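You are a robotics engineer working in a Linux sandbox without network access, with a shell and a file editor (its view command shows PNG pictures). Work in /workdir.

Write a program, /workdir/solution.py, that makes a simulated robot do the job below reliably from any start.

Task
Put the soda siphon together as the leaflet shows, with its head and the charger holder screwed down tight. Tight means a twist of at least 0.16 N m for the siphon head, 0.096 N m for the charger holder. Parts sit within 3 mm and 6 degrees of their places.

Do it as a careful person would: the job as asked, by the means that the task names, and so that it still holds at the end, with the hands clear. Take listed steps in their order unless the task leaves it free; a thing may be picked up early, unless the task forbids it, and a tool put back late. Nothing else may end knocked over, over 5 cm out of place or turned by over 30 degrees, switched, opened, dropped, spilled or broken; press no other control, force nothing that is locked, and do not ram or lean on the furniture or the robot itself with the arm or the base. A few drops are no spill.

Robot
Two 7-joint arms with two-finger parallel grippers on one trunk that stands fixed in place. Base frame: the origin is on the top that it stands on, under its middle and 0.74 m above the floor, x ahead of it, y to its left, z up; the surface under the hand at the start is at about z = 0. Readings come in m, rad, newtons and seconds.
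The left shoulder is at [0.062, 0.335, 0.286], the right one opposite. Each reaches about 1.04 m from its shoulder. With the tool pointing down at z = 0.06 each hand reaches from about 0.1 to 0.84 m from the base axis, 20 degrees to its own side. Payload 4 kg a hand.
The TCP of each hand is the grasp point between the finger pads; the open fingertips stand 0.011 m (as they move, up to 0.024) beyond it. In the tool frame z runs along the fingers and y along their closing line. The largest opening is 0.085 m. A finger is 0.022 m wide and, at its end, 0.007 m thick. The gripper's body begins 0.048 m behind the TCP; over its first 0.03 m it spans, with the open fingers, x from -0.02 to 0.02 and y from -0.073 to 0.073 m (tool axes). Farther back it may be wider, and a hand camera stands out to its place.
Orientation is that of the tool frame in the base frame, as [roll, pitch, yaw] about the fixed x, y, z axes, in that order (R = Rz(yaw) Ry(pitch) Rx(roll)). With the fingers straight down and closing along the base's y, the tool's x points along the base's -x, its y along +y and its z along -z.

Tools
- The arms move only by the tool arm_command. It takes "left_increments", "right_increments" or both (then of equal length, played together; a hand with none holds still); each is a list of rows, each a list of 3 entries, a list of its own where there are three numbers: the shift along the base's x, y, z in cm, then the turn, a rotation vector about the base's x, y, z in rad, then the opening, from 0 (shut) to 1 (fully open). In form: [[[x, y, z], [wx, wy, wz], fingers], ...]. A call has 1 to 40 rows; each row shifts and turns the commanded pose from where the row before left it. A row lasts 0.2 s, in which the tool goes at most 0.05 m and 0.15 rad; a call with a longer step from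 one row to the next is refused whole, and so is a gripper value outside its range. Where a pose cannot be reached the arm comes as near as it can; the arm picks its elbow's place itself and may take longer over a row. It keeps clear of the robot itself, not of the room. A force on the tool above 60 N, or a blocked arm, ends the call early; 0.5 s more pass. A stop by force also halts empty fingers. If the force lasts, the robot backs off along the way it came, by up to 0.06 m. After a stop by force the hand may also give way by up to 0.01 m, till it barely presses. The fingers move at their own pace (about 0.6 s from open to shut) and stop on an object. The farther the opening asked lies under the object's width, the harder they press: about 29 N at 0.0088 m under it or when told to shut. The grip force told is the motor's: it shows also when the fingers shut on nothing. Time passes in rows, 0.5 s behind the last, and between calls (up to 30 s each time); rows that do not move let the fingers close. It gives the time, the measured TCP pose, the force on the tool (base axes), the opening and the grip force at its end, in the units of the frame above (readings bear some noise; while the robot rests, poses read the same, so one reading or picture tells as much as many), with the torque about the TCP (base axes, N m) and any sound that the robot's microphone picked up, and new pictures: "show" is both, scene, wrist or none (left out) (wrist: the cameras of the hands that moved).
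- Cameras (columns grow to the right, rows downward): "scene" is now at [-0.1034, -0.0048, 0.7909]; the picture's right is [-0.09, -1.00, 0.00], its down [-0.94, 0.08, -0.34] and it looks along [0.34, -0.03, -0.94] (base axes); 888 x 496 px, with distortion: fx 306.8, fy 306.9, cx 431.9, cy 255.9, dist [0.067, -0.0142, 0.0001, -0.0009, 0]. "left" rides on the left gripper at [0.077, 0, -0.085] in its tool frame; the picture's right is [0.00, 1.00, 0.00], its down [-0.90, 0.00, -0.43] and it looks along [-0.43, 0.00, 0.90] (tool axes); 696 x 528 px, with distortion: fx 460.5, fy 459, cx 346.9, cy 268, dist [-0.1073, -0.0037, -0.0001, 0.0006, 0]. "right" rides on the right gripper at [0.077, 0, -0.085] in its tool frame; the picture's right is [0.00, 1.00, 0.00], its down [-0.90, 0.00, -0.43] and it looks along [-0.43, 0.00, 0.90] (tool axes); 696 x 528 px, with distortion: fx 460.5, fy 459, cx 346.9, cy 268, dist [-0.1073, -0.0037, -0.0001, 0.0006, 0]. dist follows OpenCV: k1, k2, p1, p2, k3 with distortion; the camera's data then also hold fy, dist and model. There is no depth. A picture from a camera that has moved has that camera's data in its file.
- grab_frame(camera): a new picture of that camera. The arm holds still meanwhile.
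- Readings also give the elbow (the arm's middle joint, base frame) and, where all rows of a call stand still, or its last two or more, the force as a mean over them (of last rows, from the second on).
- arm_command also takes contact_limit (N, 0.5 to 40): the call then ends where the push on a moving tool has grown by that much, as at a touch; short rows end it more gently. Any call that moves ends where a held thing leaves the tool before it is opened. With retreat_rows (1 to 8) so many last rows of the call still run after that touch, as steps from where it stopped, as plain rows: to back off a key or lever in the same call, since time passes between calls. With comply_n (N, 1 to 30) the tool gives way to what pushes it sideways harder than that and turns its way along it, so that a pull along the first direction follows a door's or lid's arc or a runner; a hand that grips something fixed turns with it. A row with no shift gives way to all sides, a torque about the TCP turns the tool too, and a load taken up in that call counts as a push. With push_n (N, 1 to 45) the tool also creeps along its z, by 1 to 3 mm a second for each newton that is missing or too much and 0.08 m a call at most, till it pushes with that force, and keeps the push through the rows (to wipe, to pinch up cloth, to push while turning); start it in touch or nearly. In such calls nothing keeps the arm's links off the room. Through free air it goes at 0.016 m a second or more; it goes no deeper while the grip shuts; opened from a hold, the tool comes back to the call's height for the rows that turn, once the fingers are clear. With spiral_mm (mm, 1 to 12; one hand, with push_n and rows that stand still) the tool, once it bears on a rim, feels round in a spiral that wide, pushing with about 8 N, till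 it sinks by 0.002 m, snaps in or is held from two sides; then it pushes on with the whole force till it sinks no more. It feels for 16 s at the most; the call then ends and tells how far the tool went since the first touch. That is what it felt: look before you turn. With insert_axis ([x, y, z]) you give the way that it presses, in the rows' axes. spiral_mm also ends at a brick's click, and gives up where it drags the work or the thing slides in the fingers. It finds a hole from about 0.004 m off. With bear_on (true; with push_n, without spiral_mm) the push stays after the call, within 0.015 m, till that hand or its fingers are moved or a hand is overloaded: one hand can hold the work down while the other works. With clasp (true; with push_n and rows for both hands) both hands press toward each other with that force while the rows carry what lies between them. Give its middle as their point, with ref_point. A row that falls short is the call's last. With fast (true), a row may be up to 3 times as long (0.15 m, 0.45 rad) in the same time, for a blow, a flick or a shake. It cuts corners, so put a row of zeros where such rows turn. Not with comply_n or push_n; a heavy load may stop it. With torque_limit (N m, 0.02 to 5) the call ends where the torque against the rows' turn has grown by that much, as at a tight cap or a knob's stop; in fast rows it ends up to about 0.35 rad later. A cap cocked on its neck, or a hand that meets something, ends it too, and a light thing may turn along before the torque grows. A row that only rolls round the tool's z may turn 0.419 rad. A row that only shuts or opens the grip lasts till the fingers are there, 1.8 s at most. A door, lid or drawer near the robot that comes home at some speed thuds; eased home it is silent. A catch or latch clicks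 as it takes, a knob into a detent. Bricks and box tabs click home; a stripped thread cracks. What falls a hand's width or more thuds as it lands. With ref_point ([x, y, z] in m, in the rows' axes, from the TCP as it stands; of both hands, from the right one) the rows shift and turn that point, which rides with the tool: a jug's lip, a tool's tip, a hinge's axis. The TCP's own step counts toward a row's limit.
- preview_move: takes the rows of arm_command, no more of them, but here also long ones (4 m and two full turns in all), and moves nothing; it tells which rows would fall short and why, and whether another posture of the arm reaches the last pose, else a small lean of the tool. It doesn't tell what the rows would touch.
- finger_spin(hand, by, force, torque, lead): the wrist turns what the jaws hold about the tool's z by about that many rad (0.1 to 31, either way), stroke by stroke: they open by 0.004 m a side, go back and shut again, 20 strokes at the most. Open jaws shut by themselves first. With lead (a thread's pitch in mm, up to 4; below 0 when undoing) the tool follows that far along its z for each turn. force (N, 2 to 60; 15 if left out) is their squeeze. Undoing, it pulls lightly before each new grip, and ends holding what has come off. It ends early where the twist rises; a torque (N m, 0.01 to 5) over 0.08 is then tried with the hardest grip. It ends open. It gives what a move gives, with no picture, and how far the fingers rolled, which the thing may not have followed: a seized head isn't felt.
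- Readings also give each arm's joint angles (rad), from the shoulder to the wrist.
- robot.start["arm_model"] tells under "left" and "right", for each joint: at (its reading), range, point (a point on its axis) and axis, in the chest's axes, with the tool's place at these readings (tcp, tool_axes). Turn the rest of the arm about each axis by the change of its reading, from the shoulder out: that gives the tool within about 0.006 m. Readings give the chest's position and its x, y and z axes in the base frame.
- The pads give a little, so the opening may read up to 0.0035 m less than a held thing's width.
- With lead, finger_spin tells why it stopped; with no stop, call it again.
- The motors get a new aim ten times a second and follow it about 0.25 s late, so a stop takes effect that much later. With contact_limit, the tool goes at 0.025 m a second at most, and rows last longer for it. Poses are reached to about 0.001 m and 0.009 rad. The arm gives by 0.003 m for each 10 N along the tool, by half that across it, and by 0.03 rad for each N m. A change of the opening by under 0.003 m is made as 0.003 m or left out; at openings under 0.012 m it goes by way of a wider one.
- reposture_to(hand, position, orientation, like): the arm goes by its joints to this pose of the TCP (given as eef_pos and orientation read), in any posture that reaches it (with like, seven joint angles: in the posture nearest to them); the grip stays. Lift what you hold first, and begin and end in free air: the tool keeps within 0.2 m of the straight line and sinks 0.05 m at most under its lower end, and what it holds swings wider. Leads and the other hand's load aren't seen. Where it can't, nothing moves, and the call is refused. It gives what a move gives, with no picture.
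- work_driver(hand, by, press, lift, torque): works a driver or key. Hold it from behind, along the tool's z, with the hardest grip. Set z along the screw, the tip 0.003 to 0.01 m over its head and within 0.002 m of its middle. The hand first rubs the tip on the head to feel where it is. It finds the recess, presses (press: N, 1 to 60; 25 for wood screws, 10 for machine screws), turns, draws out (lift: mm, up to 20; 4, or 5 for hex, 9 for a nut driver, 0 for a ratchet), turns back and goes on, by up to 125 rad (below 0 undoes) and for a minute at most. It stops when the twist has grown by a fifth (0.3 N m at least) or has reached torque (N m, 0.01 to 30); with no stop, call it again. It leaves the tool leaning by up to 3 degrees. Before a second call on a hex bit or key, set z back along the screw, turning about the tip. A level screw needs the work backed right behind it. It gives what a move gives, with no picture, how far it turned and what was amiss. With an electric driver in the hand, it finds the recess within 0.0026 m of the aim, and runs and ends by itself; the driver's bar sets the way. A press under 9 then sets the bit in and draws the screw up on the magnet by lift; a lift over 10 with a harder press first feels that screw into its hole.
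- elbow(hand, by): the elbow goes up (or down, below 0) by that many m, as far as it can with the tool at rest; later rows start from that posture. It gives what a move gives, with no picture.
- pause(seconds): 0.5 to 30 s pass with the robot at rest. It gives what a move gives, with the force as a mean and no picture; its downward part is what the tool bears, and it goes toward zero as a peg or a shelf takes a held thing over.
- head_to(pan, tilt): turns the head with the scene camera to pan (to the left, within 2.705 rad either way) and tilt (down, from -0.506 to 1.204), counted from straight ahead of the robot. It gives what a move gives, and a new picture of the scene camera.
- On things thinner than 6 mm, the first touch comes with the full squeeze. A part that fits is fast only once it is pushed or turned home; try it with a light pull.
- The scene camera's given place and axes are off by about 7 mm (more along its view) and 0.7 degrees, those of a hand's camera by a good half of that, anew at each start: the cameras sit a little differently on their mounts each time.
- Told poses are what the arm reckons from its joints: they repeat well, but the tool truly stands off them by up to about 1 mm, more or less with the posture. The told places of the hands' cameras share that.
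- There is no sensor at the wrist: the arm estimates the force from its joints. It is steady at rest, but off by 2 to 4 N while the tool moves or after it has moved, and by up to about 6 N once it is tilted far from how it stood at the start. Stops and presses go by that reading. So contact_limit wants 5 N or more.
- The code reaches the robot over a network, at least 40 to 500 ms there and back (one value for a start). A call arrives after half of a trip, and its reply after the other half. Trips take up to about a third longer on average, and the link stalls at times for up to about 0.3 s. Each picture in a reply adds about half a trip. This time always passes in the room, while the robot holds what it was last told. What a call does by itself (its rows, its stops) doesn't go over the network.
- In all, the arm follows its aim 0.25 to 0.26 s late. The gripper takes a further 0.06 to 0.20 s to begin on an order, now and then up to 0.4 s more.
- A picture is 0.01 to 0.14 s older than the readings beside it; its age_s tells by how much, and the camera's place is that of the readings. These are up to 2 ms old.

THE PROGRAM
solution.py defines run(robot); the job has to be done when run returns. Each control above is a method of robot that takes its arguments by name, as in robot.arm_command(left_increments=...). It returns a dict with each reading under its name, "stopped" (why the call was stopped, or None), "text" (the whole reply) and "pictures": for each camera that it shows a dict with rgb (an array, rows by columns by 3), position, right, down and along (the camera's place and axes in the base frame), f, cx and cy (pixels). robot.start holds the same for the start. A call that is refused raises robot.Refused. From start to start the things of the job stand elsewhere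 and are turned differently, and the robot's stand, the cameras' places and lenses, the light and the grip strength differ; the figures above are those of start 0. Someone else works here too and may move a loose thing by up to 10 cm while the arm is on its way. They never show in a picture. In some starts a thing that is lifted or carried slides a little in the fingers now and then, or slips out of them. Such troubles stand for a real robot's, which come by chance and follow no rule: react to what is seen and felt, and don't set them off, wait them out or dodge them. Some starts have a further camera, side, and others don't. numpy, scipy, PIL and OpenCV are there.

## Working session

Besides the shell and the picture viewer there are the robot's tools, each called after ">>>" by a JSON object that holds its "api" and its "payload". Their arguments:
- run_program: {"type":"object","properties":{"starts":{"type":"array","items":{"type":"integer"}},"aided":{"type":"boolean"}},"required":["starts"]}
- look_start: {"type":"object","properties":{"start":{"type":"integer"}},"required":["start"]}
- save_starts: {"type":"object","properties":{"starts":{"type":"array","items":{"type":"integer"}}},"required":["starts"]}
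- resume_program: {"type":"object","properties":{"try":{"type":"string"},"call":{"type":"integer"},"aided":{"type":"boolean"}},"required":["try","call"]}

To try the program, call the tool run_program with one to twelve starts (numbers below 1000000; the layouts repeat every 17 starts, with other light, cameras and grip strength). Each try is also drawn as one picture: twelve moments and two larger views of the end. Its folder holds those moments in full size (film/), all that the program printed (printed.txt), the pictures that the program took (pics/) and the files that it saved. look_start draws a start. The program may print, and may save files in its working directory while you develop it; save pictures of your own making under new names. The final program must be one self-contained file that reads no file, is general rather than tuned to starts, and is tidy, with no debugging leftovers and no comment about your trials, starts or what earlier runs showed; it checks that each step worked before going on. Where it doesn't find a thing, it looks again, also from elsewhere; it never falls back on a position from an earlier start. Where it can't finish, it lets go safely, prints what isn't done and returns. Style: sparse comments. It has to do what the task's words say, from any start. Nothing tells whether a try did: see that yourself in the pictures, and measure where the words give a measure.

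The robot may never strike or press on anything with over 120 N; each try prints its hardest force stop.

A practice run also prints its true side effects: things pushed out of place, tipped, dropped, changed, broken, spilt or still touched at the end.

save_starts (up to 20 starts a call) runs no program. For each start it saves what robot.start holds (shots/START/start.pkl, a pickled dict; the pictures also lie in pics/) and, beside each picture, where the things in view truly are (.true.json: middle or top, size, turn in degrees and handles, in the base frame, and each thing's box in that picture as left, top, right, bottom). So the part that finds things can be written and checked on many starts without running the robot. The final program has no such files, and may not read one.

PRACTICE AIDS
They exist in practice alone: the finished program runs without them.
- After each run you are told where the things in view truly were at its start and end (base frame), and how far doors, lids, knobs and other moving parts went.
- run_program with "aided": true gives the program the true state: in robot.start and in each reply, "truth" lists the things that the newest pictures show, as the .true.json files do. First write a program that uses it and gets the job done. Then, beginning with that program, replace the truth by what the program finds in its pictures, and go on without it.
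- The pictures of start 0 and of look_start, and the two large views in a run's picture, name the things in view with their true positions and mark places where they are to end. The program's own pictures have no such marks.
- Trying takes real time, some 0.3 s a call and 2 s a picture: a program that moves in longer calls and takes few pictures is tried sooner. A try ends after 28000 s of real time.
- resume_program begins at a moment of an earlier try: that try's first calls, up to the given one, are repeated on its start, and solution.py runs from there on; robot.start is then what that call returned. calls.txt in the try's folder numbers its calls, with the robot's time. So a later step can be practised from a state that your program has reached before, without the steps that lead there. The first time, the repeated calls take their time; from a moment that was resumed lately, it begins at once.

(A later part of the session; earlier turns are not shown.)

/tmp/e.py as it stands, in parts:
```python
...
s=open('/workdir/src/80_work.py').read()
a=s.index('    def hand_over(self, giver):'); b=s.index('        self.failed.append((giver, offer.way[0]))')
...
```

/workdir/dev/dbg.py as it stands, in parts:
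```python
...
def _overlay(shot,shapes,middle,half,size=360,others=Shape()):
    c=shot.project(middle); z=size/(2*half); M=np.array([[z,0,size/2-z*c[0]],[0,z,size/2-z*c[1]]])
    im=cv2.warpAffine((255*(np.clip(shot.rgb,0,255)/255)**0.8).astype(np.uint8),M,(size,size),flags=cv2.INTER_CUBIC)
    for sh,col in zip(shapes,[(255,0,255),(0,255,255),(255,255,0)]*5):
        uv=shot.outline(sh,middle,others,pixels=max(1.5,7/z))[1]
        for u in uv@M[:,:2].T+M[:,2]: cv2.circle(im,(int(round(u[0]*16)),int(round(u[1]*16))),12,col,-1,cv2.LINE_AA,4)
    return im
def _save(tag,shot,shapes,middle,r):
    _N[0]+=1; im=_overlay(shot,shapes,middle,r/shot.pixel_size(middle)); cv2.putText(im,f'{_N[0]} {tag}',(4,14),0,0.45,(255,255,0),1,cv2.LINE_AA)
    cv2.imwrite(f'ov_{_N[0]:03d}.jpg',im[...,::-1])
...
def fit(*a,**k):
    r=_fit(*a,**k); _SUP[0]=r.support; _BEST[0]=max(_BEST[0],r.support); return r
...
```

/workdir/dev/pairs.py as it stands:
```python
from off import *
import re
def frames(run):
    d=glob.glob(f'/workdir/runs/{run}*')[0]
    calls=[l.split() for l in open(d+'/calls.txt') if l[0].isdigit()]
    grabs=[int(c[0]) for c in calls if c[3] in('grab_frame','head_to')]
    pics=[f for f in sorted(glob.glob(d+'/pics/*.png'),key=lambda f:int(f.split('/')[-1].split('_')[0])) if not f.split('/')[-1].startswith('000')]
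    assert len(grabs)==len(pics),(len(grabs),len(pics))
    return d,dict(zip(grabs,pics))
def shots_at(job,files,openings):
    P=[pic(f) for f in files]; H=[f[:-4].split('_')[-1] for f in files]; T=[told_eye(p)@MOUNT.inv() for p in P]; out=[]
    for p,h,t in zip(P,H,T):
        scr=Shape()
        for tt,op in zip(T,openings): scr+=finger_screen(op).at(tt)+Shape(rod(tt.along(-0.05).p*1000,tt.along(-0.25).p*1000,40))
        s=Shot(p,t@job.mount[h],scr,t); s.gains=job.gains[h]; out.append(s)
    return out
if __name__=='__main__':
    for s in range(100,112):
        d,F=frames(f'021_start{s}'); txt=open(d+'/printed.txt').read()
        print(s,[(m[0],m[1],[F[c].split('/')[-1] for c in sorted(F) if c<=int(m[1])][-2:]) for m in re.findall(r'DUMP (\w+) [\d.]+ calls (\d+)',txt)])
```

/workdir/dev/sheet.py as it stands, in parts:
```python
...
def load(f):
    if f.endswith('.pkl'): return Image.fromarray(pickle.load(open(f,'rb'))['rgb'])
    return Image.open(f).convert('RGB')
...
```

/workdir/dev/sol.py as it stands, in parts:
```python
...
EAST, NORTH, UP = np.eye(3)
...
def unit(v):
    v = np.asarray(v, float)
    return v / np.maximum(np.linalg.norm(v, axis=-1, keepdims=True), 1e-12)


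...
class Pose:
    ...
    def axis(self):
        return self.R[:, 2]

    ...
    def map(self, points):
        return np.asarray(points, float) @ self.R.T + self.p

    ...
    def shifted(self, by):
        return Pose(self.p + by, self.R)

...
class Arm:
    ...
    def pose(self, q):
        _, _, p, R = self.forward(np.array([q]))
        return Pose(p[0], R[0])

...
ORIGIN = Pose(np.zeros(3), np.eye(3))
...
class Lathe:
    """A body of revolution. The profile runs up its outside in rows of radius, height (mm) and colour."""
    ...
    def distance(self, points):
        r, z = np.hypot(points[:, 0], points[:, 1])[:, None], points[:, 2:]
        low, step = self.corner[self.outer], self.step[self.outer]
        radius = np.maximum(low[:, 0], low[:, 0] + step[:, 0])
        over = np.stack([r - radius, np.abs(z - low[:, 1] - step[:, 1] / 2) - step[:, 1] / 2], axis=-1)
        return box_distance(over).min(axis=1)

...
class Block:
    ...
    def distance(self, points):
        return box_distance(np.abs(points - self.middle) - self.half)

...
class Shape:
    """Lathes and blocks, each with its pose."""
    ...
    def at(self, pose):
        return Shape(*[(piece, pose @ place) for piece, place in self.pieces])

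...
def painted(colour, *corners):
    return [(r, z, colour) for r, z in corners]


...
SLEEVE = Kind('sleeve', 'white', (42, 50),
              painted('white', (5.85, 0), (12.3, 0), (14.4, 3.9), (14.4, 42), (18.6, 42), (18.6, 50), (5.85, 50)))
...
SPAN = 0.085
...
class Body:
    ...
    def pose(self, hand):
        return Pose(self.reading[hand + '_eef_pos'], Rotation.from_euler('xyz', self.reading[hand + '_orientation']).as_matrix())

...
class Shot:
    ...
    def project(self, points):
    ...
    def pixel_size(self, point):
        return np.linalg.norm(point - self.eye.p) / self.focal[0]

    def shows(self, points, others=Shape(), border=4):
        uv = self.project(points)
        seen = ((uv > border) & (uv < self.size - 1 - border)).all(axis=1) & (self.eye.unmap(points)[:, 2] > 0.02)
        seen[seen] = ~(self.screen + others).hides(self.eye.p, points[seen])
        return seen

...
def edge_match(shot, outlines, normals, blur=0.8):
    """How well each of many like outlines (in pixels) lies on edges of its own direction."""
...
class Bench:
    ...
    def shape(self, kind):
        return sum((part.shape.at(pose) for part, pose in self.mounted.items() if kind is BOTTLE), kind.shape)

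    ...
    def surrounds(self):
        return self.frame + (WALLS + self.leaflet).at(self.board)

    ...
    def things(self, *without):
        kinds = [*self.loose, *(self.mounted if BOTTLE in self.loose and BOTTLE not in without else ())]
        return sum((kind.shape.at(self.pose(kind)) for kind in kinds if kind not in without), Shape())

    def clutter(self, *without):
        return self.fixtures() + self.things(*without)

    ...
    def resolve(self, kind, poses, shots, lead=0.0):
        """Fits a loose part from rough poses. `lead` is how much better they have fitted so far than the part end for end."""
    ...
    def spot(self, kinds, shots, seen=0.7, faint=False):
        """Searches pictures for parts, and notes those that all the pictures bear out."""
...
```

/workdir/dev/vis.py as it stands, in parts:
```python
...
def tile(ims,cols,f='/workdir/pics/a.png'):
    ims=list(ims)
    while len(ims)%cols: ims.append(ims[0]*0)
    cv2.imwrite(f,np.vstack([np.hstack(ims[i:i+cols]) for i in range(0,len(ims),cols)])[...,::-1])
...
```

```bash
cd /workdir; cat src/50_fit.py
```

```text
# ---------------------------------------------------------------- fitting shapes to pictures

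def sample(image, uv):
    flat = np.ascontiguousarray(uv.reshape(-1, uv.shape[-2], 2), np.float32)
    values = cv2.remap(image, flat, None, cv2.INTER_LINEAR, borderMode=cv2.BORDER_REPLICATE)
    return values.reshape(uv.shape[:-1] + image.shape[2:])


def told_eye(picture):
    axes = np.column_stack([picture['right'], picture['down'], picture['along']])
    return Pose(picture['position'], Rotation.from_matrix(axes).as_matrix())


class Shot:
    """A picture, where it was taken from, and what of the robot blocks the view."""

    def __init__(self, picture, eye, screen=Shape(), tool=None):
        self.eye, self.screen, self.tool, self.gains = eye, screen, tool, np.ones(3, np.float32)
        self.focal = np.array([picture['f'], picture.get('fy', picture['f'])])
        self.centre = np.array([picture['cx'], picture['cy']])
        self.dist = np.array(picture.get('dist', np.zeros(5)), float)
        self.rgb = cv2.GaussianBlur(picture['rgb'].astype(np.float32), (0, 0), 0.7)
        self.size = np.array(self.rgb.shape[1::-1])
        self.tones = self.rgb @ np.array([[0.3, 0.5, 0.2], [1.2, -1.2, 0], [-0.5, -0.5, 1]], np.float32).T
        self.cache = {}

    def within(self, frame):
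        """The same picture with its geometry in another frame."""
        other = copy.copy(self)
        other.eye, other.screen = frame.inv() @ self.eye, self.screen.at(frame.inv())
        return other

    def project(self, points):
        local = self.eye.unmap(points)
        xy = local[..., :2] / np.maximum(local[..., 2:], 0.005)
        r2 = (xy ** 2).sum(axis=-1, keepdims=True)
        k1, k2, p1, p2, k3 = self.dist
        skewed = 2 * xy * (xy @ np.array([p2, p1]))[..., None] + r2 * [p2, p1]
        bent = np.minimum(r2, 2.0 if k1 < 0 else 4.0)
        return (xy * (1 + bent * (k1 + bent * (k2 + bent * k3))) + skewed * (r2 < 4)) * self.focal + self.centre

    def rays(self, uv):
        matrix = np.array([[self.focal[0], 0, self.centre[0]], [0, self.focal[1], self.centre[1]], [0, 0, 1]])
        xy = cv2.undistortPoints(np.asarray(uv, float).reshape(-1, 1, 2), matrix, self.dist)[:, 0]
        return unit(np.c_[xy, np.ones(len(xy))] @ self.eye.R.T)

    def on_level(self, uv, z):
        rays = self.rays(uv)
        return self.eye.p + rays * ((z - self.eye.p[2]) / np.minimum(rays[:, 2:], -0.05))

    def pixel_size(self, point):
        return np.linalg.norm(point - self.eye.p) / self.focal[0]

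    def shows(self, points, others=Shape(), border=4):
        uv = self.project(points)
        seen = ((uv > border) & (uv < self.size - 1 - border)).all(axis=1) & (self.eye.unmap(points)[:, 2] > 0.02)
        seen[seen] = ~(self.screen + others).hides(self.eye.p, points[seen])
        return seen

    def outline(self, shape, middle, others=Shape(), pixels=4):
        """Visible outline points of a shape, their pixels and normals, and the share of the outline in view."""
        points, tangents = shape.outline(self.eye.p, pixels * self.pixel_size(middle))
        apart = np.unique(np.round(self.project(points) / (0.6 * pixels)) @ [1, 1e5], return_index=True)[1]
        seen = self.shows(points[apart], others)
        points, tangents = points[apart][seen], tangents[apart][seen]
        uv = self.project(points)
        normals = unit(self.project(points + 1e-4 * tangents) - uv)[:, ::-1] * [1, -1]
        return points, uv, normals, seen.mean() if len(seen) else 0.0

    def edges(self, uv, normals, reach):
        """For each point the offset of the likeliest edge along its normal, and that edge's strength from 0 to 1."""
        steps = np.arange(-np.ceil(2 * reach) - 2, np.ceil(2 * reach) + 2.1, 0.5)
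        line = uv[:, None] + steps[:, None] * normals[:, None]
        side = (normals[:, ::-1] * [1, -1])[:, None]
        tones = sum(sample(self.tones, line + k * side) for k in (-1.2, 0, 1.2)) / 3
        slope = np.linalg.norm(tones[:, 2:] - tones[:, :-2], axis=-1)
        before, at, after = slope[:, :-2], slope[:, 1:-1], slope[:, 2:]
        strength = at ** 2 / (at ** 2 + (3 + 0.04 * tones[:, 2:-2, 0]) ** 2) * ((at > before) & (at >= after))
        offset = steps[2:-2] + 0.25 * (before - after) / np.minimum(before - 2 * at + after, -1e-6) * (strength > 0)
        best = (strength * np.exp(-0.5 * (offset / reach) ** 2)).argmax(axis=1)
        return offset[np.arange(len(uv)), best], strength[np.arange(len(uv)), best]


class Fit:
    """A pose, how well the pictures bear it out (0 to 1), and the share of the outline that was in view."""

    def __init__(self, pose, support=0.0, seen=0.0, slip=()):
        self.pose, self.support, self.seen, self.slip = pose, support, seen, slip
        self.colour = self.lead = 0.0

    @property
    def merit(self):
        return self.support + 0.2 * self.colour + 0.2 * min(self.seen, 0.8) - 0.1


def nudged(pose, pivot, twist):
    return pose.turned(turn(twist[3:6]), pivot).shifted(twist[:3])


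def fit(shapes, pose, middle, shots, prior=None, others=Shape(), reaches=(5, 3, 2, 1.2, 1.2), play=0.0003):
    """Moves a shape (or one shape per shot) till its outline lies on edges. Each camera may be off by `play`."""
    shapes = shapes if isinstance(shapes, list) else [shapes] * len(shots)
    slip, support, seen = np.zeros((len(shots), 2)), 0.0, 0.0
    for reach in reaches:
        pivot = pose.map(middle)
        rows, misses, weights, seen = [], [], [], 0.0
        for i, (shot, shape) in enumerate(zip(shots, shapes)):
            points, uv, normals, share = shot.outline(shape.at(pose), pivot, others)
            if len(points) < 6:
                continue
            seen = max(seen, share)
            offset, strength = shot.edges(uv + slip[i], normals, reach)
            pull = np.stack([((shot.project(points + 1e-5 * axis) - uv) * normals).sum(axis=1) / 1e-5 for axis in np.eye(3)], axis=1)
            row = np.zeros((len(points), 6 + slip.size))
            row[:, :3], row[:, 3:6], row[:, 6 + 2 * i:8 + 2 * i] = pull, np.cross(points - pivot, pull), normals
            rows.append(row)
            misses.append(offset)
            weights.append(np.c_[strength, np.full(len(points), min(1, 60 / len(points)))])
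        if not rows:
            return Fit(pose)
        A, miss, (strength, thinning) = np.vstack(rows), np.concatenate(misses), np.vstack(weights).T
        firm = np.repeat(np.array([shot.pixel_size(pivot) for shot in shots]) / (play if len(shots) > 1 else 1e-6), 2)
        B, b = np.diag(np.r_[np.full(3, 100.0), np.full(3, 4.0), firm]), np.r_[np.zeros(6), -firm * slip.ravel()]
        if prior is not None:
            now = prior(pose)
            change = np.stack([(prior(nudged(pose, pivot, 1e-5 * axis)) - now) / 1e-5 for axis in np.eye(6)], axis=1)
            B, b = np.vstack([B, np.c_[change, np.zeros((len(now), slip.size))]]), np.r_[b, -now]
        step = np.zeros(A.shape[1])
        for scale in (1.0, 0.6, 0.4, 0.4):
            weight = 4 * strength * thinning / (1 + ((miss - A @ step) / (scale * reach)) ** 2) ** 2
            step = np.linalg.solve(A.T @ (weight[:, None] * A) + B.T @ B, A.T @ (weight * miss) + B.T @ b)
        pose, slip = nudged(pose, pivot, step), slip + step[6:].reshape(-1, 2)
        support = float(np.mean(strength * np.exp(-0.5 * (miss - A @ step) ** 2)))
    return Fit(pose, support, seen, slip)


class Wire:
    """Straight edges that hide nothing."""
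    middle, bound = np.zeros(3), 0.0

    def __init__(self, ends):
        self.ends = np.array(ends, float)

    def outline(self, eye, spacing):
        counts = np.maximum(2, (np.linalg.norm(self.ends[:, 1] - self.ends[:, 0], axis=1) / spacing).astype(int))
        points = [np.linspace(a, b, n) for (a, b), n in zip(self.ends, counts)]
        return np.vstack(points), np.repeat(unit(self.ends[:, 1] - self.ends[:, 0]), counts, axis=0)


# Edges of a finger pad in mm: along the tool's x, outward from the pad's face, and from the fingertip.
PAD_EDGES = np.array([
    [(-6, 0, 0), (6, 0, 0)],
    [(-11, 0, -5), (-11, 0, -24)],
    [(10, 1.8, -1.95), (10, 6.3, -1.95)],
    [(11, 6.6, -4), (11, 6.6, -35)],
    [(11, 1.5, -4), (11, 1.5, -35)],
    [(7, 13.5, -10), (7, 13.5, -28)],
    [(11, 2, -37.5), (11, 6.8, -37.5)],
]) / 1000


def pad_wire(opening):
    edges = PAD_EDGES if opening > 0.02 else PAD_EDGES[[2, 3, 5, 6]]
    edges = edges + [0, opening / 2, fingertip(opening)]
    return Shape(Wire(np.vstack([edges, edges * [1, -1, 1]])))


def finger_screen(opening):
    """What the fingers hide from the hand's camera, in the tool frame."""
    y, tip = opening / 2, fingertip(opening)
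    boxes = [((-0.0118, y - 0.0006, tip - 0.04), (0.0118, y + 0.008, tip + 0.001)),
             ((-0.008, y, tip - 0.04), (0.008, y + 0.0155, tip - 0.005)),
             ((-0.015, y + 0.001, -0.07), (0.015, y + 0.022, tip - 0.036)),
             ((-0.012, y + 0.01, -0.08), (0.012, y + 0.04, tip - 0.043)),
             ((-0.012, y + 0.02, -0.08), (0.012, y + 0.07, tip - 0.055))]
    return Shape(*[Block(np.array(low) * flip, np.array(high) * flip) for low, high in boxes for flip in ([1, 1, 1], [1, -1, 1])])


def calibrate(pictures, openings):
    """The camera's true place on the hand, from the finger pads that it sees."""
    shots, wires = [Shot(picture, MOUNT) for picture in pictures], [pad_wire(opening) for opening in openings]
    grid = np.stack(np.meshgrid(np.arange(-40, 41, 1.5), np.arange(-40, 41, 1.5)), axis=-1).reshape(-1, 2)
    fits = []
    for depth in np.arange(-0.016, 0.0161, 0.0016):
        pose = Pose(depth * unit(-MOUNT.p), np.eye(3))
        outlines = [shot.outline(wire.at(pose), pose.p, pixels=6) for shot, wire in zip(shots, wires)]
        score = sum(edge_match(shot, uv + grid[:, None], normals) for shot, (_, uv, normals, _) in zip(shots, outlines))
        shift = grid[score.argmax()] / shots[0].focal * MOUNT.unmap(pose.p)[2]
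        fits.append(fit(wires, pose.shifted(MOUNT.R[:, :2] @ shift), np.zeros(3), shots, lambda p: rotvec(p.R) / 0.004,
                        reaches=(3, 2, 2, 1.2, 1.2, 1.2), play=0.00003))
    best = max(fits, key=lambda found: found.support)
    return best.pose.inv() @ MOUNT, best.support


def edge_match(shot, outlines, normals, blur=0.8):
    """How well each of many like outlines (in pixels) lies on edges of its own direction."""
    if blur not in shot.cache:
        dx, dy = (cv2.Sobel(shot.tones, cv2.CV_32F, *order) / 8 for order in ((1, 0), (0, 1)))
        xx, xy, yy = (dx * dx).sum(axis=2), (dx * dy).sum(axis=2), (dy * dy).sum(axis=2)
        grain = np.dstack([xx - yy, 2 * xy]) / (xx + yy + (3 + 0.04 * shot.tones[..., 0]) ** 2)[..., None]
        shot.cache[blur] = cv2.GaussianBlur(grain, (0, 0), blur)
    grain = sample(shot.cache[blur], outlines)
    match = grain[..., 0] * (normals[:, 0] ** 2 - normals[:, 1] ** 2) + grain[..., 1] * 2 * normals[:, 0] * normals[:, 1]
    return np.maximum(match, 0).mean(axis=1)


def slide_search(shots, shape, pose, middle, slides, others, pixels=6, blur=1.8):
    """The shift, of those given, that lays a shape's outline best on edges: its score and the shifted pose."""
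    score = np.zeros(len(slides))
    for shot in shots:
        points, uv, normals, share = shot.outline(shape.at(pose), pose.map(middle), others, pixels)
        if share >= 0.25 and len(uv) >= 8:
            drift = np.stack([shot.project(points + step) - shot.project(points - step) for step in 0.005 * np.eye(3)]) / 0.01
            score += share ** 0.3 * edge_match(shot, uv + np.tensordot(slides, drift, 1), normals, blur)
    return score.max(), pose.shifted(slides[score.argmax()] * score.any())


def register(shot, shape, middle, others):
    """Shifts a picture a little, so that its edges lie on the shape's outline."""
    _, uv, normals, _ = shot.outline(shape, middle, others, 6)
    if len(uv) > 20:
        shifts = lattice(EAST, NORTH, min(0.006 / shot.pixel_size(middle), 40), 1.0)[:, :2]
        shot.centre = shot.centre + shifts[edge_match(shot, uv + shifts[:, None], normals, 1.2).argmax()]


def near(pose, point, shift, tilt):
    """A prior for the fit: a point of the shape and its axes stay about where they are."""
    return lambda p: np.r_[(p.map(point) - pose.map(point)) / shift, rotvec(p.R @ pose.R.T) / tilt]


def lattice(a, b, span, step):
    steps = np.linspace(-span, span, 2 * int(span / step) + 1)
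    return (steps[:, None, None] * a + steps[:, None] * b).reshape(-1, 3)
```

```bash
cd /workdir/dev; cat > t28.py <<'EOF'
from pairs import *
exec(open('dbg.py').read().split('def _save')[0])
d,F=frames('032_start135'); job=load('032_start135','collar'); B=job.bench
B.loose.pop(SLEEVE); ims=[]
cs=sorted(F)
for c in (172,190,273,344,433,496):
    prev=cs[cs.index(c)-1]
    s0=shots_at(job,[F[prev]],[SPAN])[0]; s=shots_at(job,[F[c]],[SPAN])[0]
    B.loose.pop(SLEEVE,None); B.spot([SLEEVE],[s0],0.45)
    if SLEEVE not in B.loose: print(c,'none'); continue
    p=B.loose[SLEEVE]; f=B.resolve(SLEEVE,[p],[s]); m=p.map(SLEEVE.body.middle)
    room=B.surrounds()
    print(c,prev,m,p.axis,'->',f.pose.map(SLEEVE.body.middle),f.pose.axis,f'sup {f.support:.2f} col {f.colour:.2f} seen {f.seen:.2f} clear {room.distance(f.pose.map(SLEEVE.hull)).min():.4f}','eye',s0.eye.p,s.eye.p)
    ims.append(np.vstack([_overlay(q,[SLEEVE.shape.at(pp)],m,0.07/q.pixel_size(m),300,B.clutter(SLEEVE)) for q,pp in ((s0,p),(s,f.pose))]))
cv2.imwrite('../pics/a.png',np.hstack(ims)[...,::-1])
EOF
python3 t28.py
```

```text
172 169 [0.057 0.036 0.019] [ 0.366 -0.899  0.243] -> [0.056 0.035 0.017] [ 0.283 -0.952  0.119] sup 0.86 col 0.84 seen 0.80 clear -0.0083 eye [0.249 0.235 0.326] [0.091 0.094 0.25 ]
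190 187 [0.058 0.036 0.02 ] [ 0.349 -0.888  0.3  ] -> [0.057 0.036 0.017] [ 0.286 -0.952  0.112] sup 0.80 col 0.89 seen 0.98 clear -0.0070 eye [ 0.257 -0.076  0.403] [0.207 0.113 0.142]
273 269 [0.062 0.031 0.017] [ 0.308 -0.943  0.128] -> [0.057 0.027 0.017] [ 0.286 -0.952  0.113] sup 0.41 col 0.80 seen 0.98 clear -0.0087 eye [ 0.455 -0.391  0.331] [0.209 0.089 0.139]
344 341 [0.058 0.036 0.019] [ 0.43  -0.862  0.27 ] -> [0.056 0.035 0.017] [ 0.283 -0.95   0.128] sup 0.85 col 0.80 seen 0.82 clear -0.0083 eye [0.368 0.316 0.326] [0.087 0.1   0.249]
433 429 [0.061 0.031 0.017] [ 0.287 -0.952  0.109] -> [0.058 0.034 0.017] [ 0.408 -0.903  0.134] sup 0.34 col 0.54 seen 0.74 clear -0.0040 eye [ 0.454 -0.392  0.332] [0.106 0.062 0.244]
496 493 [0.058 0.036 0.019] [ 0.419 -0.869  0.265] -> [0.057 0.036 0.017] [ 0.287 -0.951  0.115] sup 0.83 col 0.89 seen 0.98 clear -0.0067 eye [0.368 0.316 0.326] [0.202 0.121 0.141]
```

View /workdir/pics/a.png

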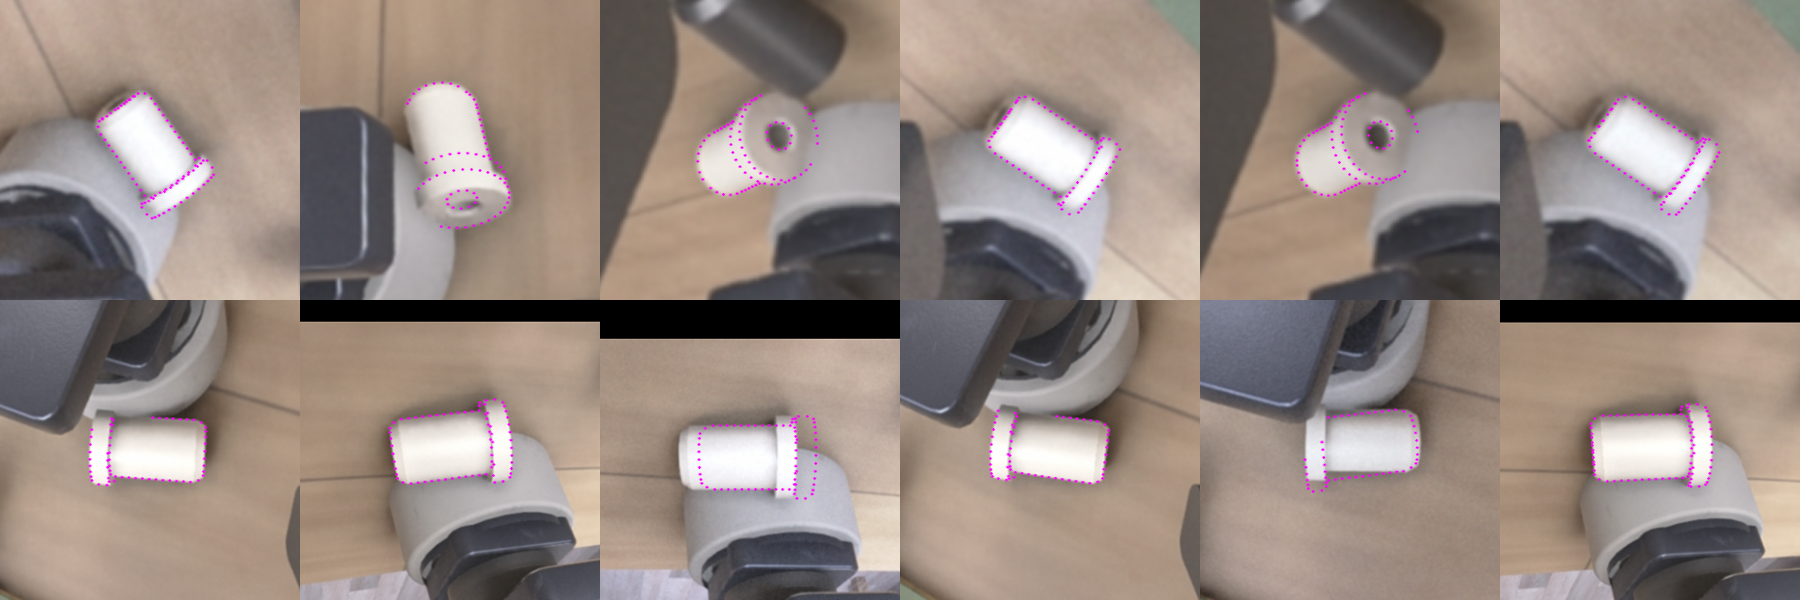

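View /workdir/runs/032_start138/film.png

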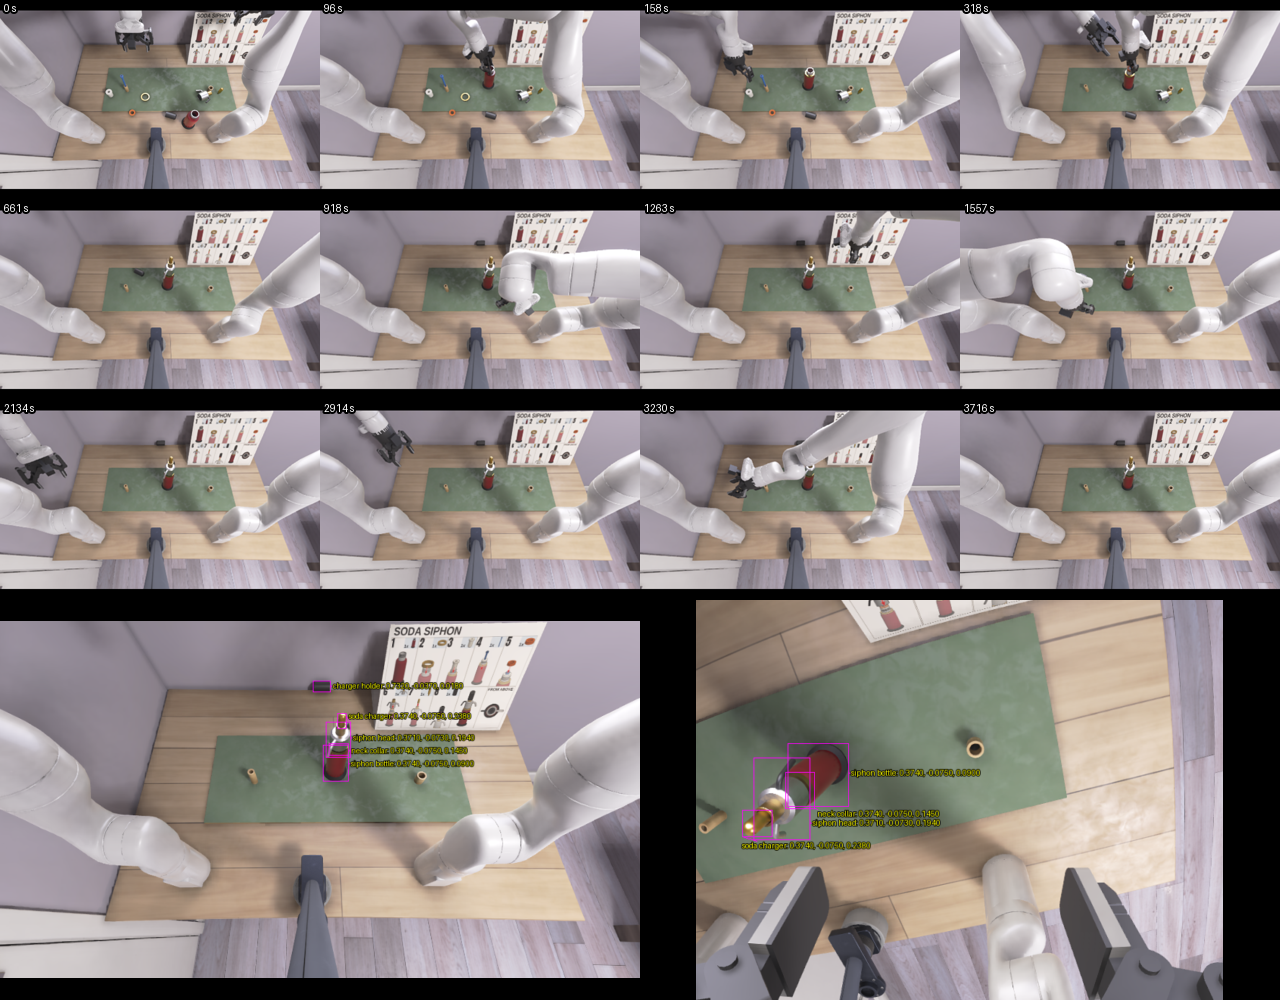

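```bash
cd /workdir/dev; cat > t29.py <<'EOF'
from pairs import *
exec(open('dbg.py').read().split('def _save')[0])
seen={}
for f in sorted(glob.glob('/workdir/shots/*/pics/000_scene.true.json')+glob.glob('/workdir/shots/*/*scene*.true.json')):
    s=int(f.split('/')[3]); T=json.load(open(f)); T=T if isinstance(T,list) else T.get('things',T)
    for t in T:
        if 'board' in t['name']: seen.setdefault(s%17,(t['centre'][:2],t['yaw']))
print(sorted(seen.items()))
ims=[]
for run in ('032_start135','032_start138'):
    d,F=frames(run); job=load(run,'collar'); B=job.bench; print(B.board.p,B.board.R[1,0],[a.point[0] for a in job.body.arm.values()])
    S=[shots_at(job,[F[c]],[SPAN])[0] for c in sorted(F)[30:330:3] if 'scene' not in F[c]]
    for name,c in (('post',np.zeros(3)),('L',job.body.arm['left'].point[0]*[1,1,0]),('R',job.body.arm['right'].point[0]*[1,1,0])):
        use=[s for s in S if s.shows(np.array([c+[0.06,0.06,0],c+[0.06,-0.06,0],c+[-0.03,0,0.06]])).all()][:14]
        out=[]
        for r in np.arange(40,54,1.0):
            sh=Shape(Lathe(painted('dark',(0,0),(r,0),(r,40),(0,40))))
            f=fit(sh,ORIGIN.shifted(c),np.zeros(3),use,lambda p:np.r_[p.p[2],p.axis[:2]]/1e-5,reaches=(4,3,2,1.2),play=0.0005)
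            out.append((round(f.support,2),r,(1000*(f.pose.p-c)).round(1)[:2]))
        print(run,name,len(use),sorted(out,key=lambda o:-o[0])[:3])
        if use: ims.append(_overlay(use[len(use)//2],[job.body.frame if 0 else Shape(*[p for p in job.body.frame.pieces if isinstance(p[0],Lathe)])],c+0.04*UP,0.11/use[len(use)//2].pixel_size(c),330))
    # walls
    for name,mk,rng in (('back',lambda v:np.linspace([v,0.5,0],[v,-0.02,0],60),np.arange(0.35,0.43,0.001)),('left',lambda v:np.linspace([0.35,v,0],[-0.25,v,0],60),np.arange(0.57,0.66,0.001))):
        sc=[]
        for v in rng:
            P=B.board.map(mk(v)); tot=0
            for s in S:
                ok=s.shows(P,B.things()+B.frame)
                if ok.sum()>8:
                    uv=s.project(P[ok]); n=unit(uv[-1]-uv[0])[::-1]*[1,-1]; tot+=ok.sum()*edge_match(s,uv[None],np.tile(n,(len(uv),1)))[0]
            sc.append(tot)
        sc=np.array(sc); print(run,name,[(round(rng[i],3),round(sc[i])) for i in np.argsort(-sc)[:5]],np.median(sc).round())
cv2.imwrite('../pics/a.png',np.hstack(ims)[...,::-1])
EOF
python3 t29.py | cut -c1-1100 | sed 's/np.float64//g'
```

```text
[(0, ([0.307, 0.022], -90.0)), (1, ([0.307, -0.078], -90.0)), (2, ([0.357, -0.078], -90.0)), (3, ([0.307, 0.022], -90.0)), (4, ([0.357, -0.028], -90.0)), (5, ([0.357, -0.128], -90.0)), (6, ([0.307, -0.078], -90.0)), (7, ([0.357, 0.022], -90.0)), (8, ([0.307, -0.028], -90.0)), (9, ([0.307, 0.122], -90.0)), (10, ([0.357, -0.028], -90.0)), (11, ([0.357, 0.072], -90.0)), (12, ([0.307, 0.022], -90.0)), (13, ([0.301, -0.057], -89.0)), (14, ([0.357, -0.128], -90.0)), (15, ([0.307, -0.078], -90.0)), (16, ([0.307, 0.022], -90.0))]
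[ 0.307  0.022 -0.   ] -0.0021592803835570476 [array([0.06 , 0.33 , 0.157]), array([ 0.06 , -0.33 ,  0.157])]
032_start135 post 14 [(0.32, (50.0), array([-1.7,  0.7])), (0.29, (49.0), array([-1.1,  0.5])), (0.27, (51.0), array([-2.7,  0.4]))]
032_start135 L 10 [(0.37, (46.0), array([-1.7,  1. ])), (0.3, (45.0), array([-0.7,  0.7])), (0.3, (47.0), array([-3.,  1.]))]
032_start135 R 14 [(0.27, (46.0), array([-0.6,  0.8])), (0.25, (47.0), array([-1.7, -0.1])), (0.23, (45.0), array([0.2, 0.7]))]
032_start135 back [((0.376), 269), ((0.381), 243), ((0.375), 236), ((0.38), 223), ((0.377), 218)] 4.0
032_start135 left [((0.607), 268), ((0.608), 253), ((0.606), 223), ((0.609), 187), ((0.605), 149)] 8.0
[ 0.357 -0.08  -0.   ] 0.00018173376625792205 [array([0.06 , 0.33 , 0.158]), array([ 0.06 , -0.33 ,  0.158])]
032_start138 post 7 [(0.27, (50.0), array([-1. , -2.3])), (0.25, (51.0), array([-1.5, -2.3])), (0.21, (48.0), array([-0.4,  0.5]))]
032_start138 L 14 [(0.24, (46.0), array([-0.5, -1.4])), (0.23, (47.0), array([-1.4, -1.8])), (0.21, (45.0), array([ 0.4, -0.8]))]
032_start138 R 12 [(0.24, (49.0), array([-4.2, -2.5])), (0.23, (50.0), array([-4.5, -3.8])), (0.22, (51.0), array([-5. , -5.3]))]
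032_start138 back [((0.377), 260), ((0.376), 252), ((0.378), 241), ((0.375), 223), ((0.379), 205)] 29.0
032_start138 left [((0.609), 474), ((0.61), 442), ((0.608), 427), ((0.611), 342), ((0.607), 321)] 31.0
```

View /workdir/pics/a.png

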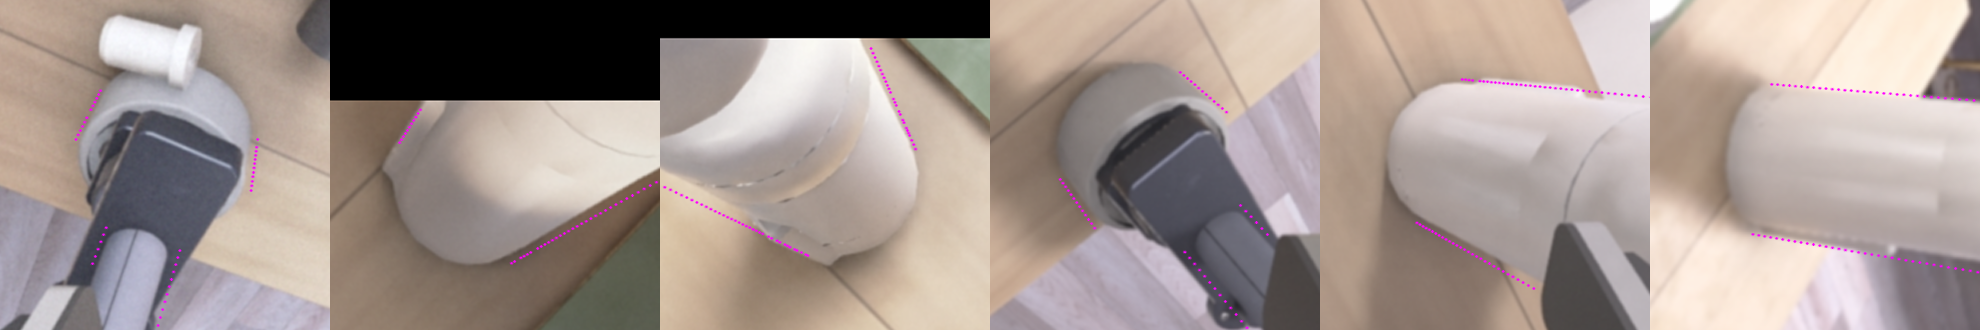

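```bash
cd /workdir; ls; ls src dev; wc -l src/*; cat dev/build.sh
```

```text
data
dev
pics
runs
shots
solution.py
src
src_v1
src_v2
src_v3
src_v4
src_v5
src_v6
src_v7
start0
dev:
ba.py
boards.pkl
build.sh
col.pkl
dbg.py
dims.json
dims_a.json
e.py
e_old.py
ed.py
findov.py
geo.py
lib0.py
mc.pkl
mc2.pkl
mc2.txt
mock.py
mounts.pkl
mounts_a.pkl
mounts_ba.pkl
off.py
ov.py
ovs.py
pairs.py
poses.pkl
poses_a.pkl
sb.sh
sheet.py
sol.py
t1.py
t10.py
t11.py
t12.py
t13.py
t14.py
t15.py
t16.py
t17.py
t18.py
t19.py
t2.py
t20.py
t21.py
t22.py
t23.py
t24.py
t25.py
t26.py
t27.py
t28.py
t29.py
t3.py
t4.py
t5.py
t6.py
t7.py
t8.py
t9.py
t_b.py
t_board.py
t_cal.py
t_col.py
t_det.py
t_grasp.py
t_init.py
t_ov.py
t_p2.py
t_plan.py
unused.py
vis.py
x1.py
x2.py
x3.py
x4.py
x5.py
x6.py
x7.py
xl.py
xlib.py

src:
10_base.py
20_arm.py
30_shapes.py
40_motion.py
50_fit.py
60_find.py
70_grasp.py
80_work.py
90_job.py
    94 src/10_base.py
    83 src/20_arm.py
   264 src/30_shapes.py
   222 src/40_motion.py
   235 src/50_fit.py
   330 src/60_find.py
   109 src/70_grasp.py
   461 src/80_work.py
   380 src/90_job.py
  2178 total
#!/bin/bash
cd /workdir; cat src/*.py > dev/sol.py
cat dev/sol.py "$@" > solution.py
```

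```bash
cd /workdir; cat src/00*.py src/10*.py 2>/dev/null | head -500
```

```text
"""Puts the soda siphon together as its leaflet shows."""
import copy
import heapq
from collections import Counter, namedtuple
from contextlib import suppress
from itertools import product

import cv2
import numpy as np
from scipy.optimize import linprog
from scipy.spatial.distance import cdist
from scipy.spatial.transform import Rotation

EAST, NORTH, UP = np.eye(3)
HANDS = ('left', 'right')
OTHER = {'left': 'right', 'right': 'left'}


def unit(v):
    v = np.asarray(v, float)
    return v / np.maximum(np.linalg.norm(v, axis=-1, keepdims=True), 1e-12)


def turn(vector):
    return Rotation.from_rotvec(vector).as_matrix()


def rotvec(matrix):
    return Rotation.from_matrix(matrix).as_rotvec()


def heading(angle):
    return np.array([np.cos(angle), np.sin(angle), 0.0])


def angle_between(a, b):
    return float(np.arccos(np.clip(unit(a) @ unit(b), -1, 1)))


def swing(a, b):
    """The shortest rotation that takes direction a to direction b."""
    normal = np.cross(unit(a), unit(b))
    if np.linalg.norm(normal) < 1e-9:
        normal = frame_about(a)[:, 0]
    return turn(unit(normal) * angle_between(a, b))


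def frame_about(z, x=None):
    z = unit(z)
    if x is None:
        x = np.eye(3)[np.argmin(np.abs(z))]
    x = unit(x - z * (z @ x))
    return np.column_stack([x, np.cross(z, x), z])


class Pose:
    def __init__(self, p, R):
        self.p = np.array(p, float)
        self.R = np.array(R, float)

    def __matmul__(self, other):
        return Pose(self.p + self.R @ other.p, self.R @ other.R)

    @property
    def axis(self):
        return self.R[:, 2]

    def inv(self):
        return Pose(-self.R.T @ self.p, self.R.T)

    def map(self, points):
        return np.asarray(points, float) @ self.R.T + self.p

    def unmap(self, points):
        return (np.asarray(points, float) - self.p) @ self.R

    def shifted(self, by):
        return Pose(self.p + by, self.R)

    def along(self, by):
        return Pose(self.p + by * self.axis, self.R)

    def rolled(self, by):
        return Pose(self.p, self.R @ turn(by * UP))

    def turned(self, R, about):
        return Pose(about + R @ (self.p - about), R @ self.R)

    def toward(self, other, share):
        return Pose(self.p + share * (other.p - self.p), turn(share * rotvec(other.R @ self.R.T)) @ self.R)

    def spun_like(self, other):
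        """Turned about its own axis to agree with another pose."""
        return Pose(self.p, swing(other.axis, self.axis) @ other.R)
```

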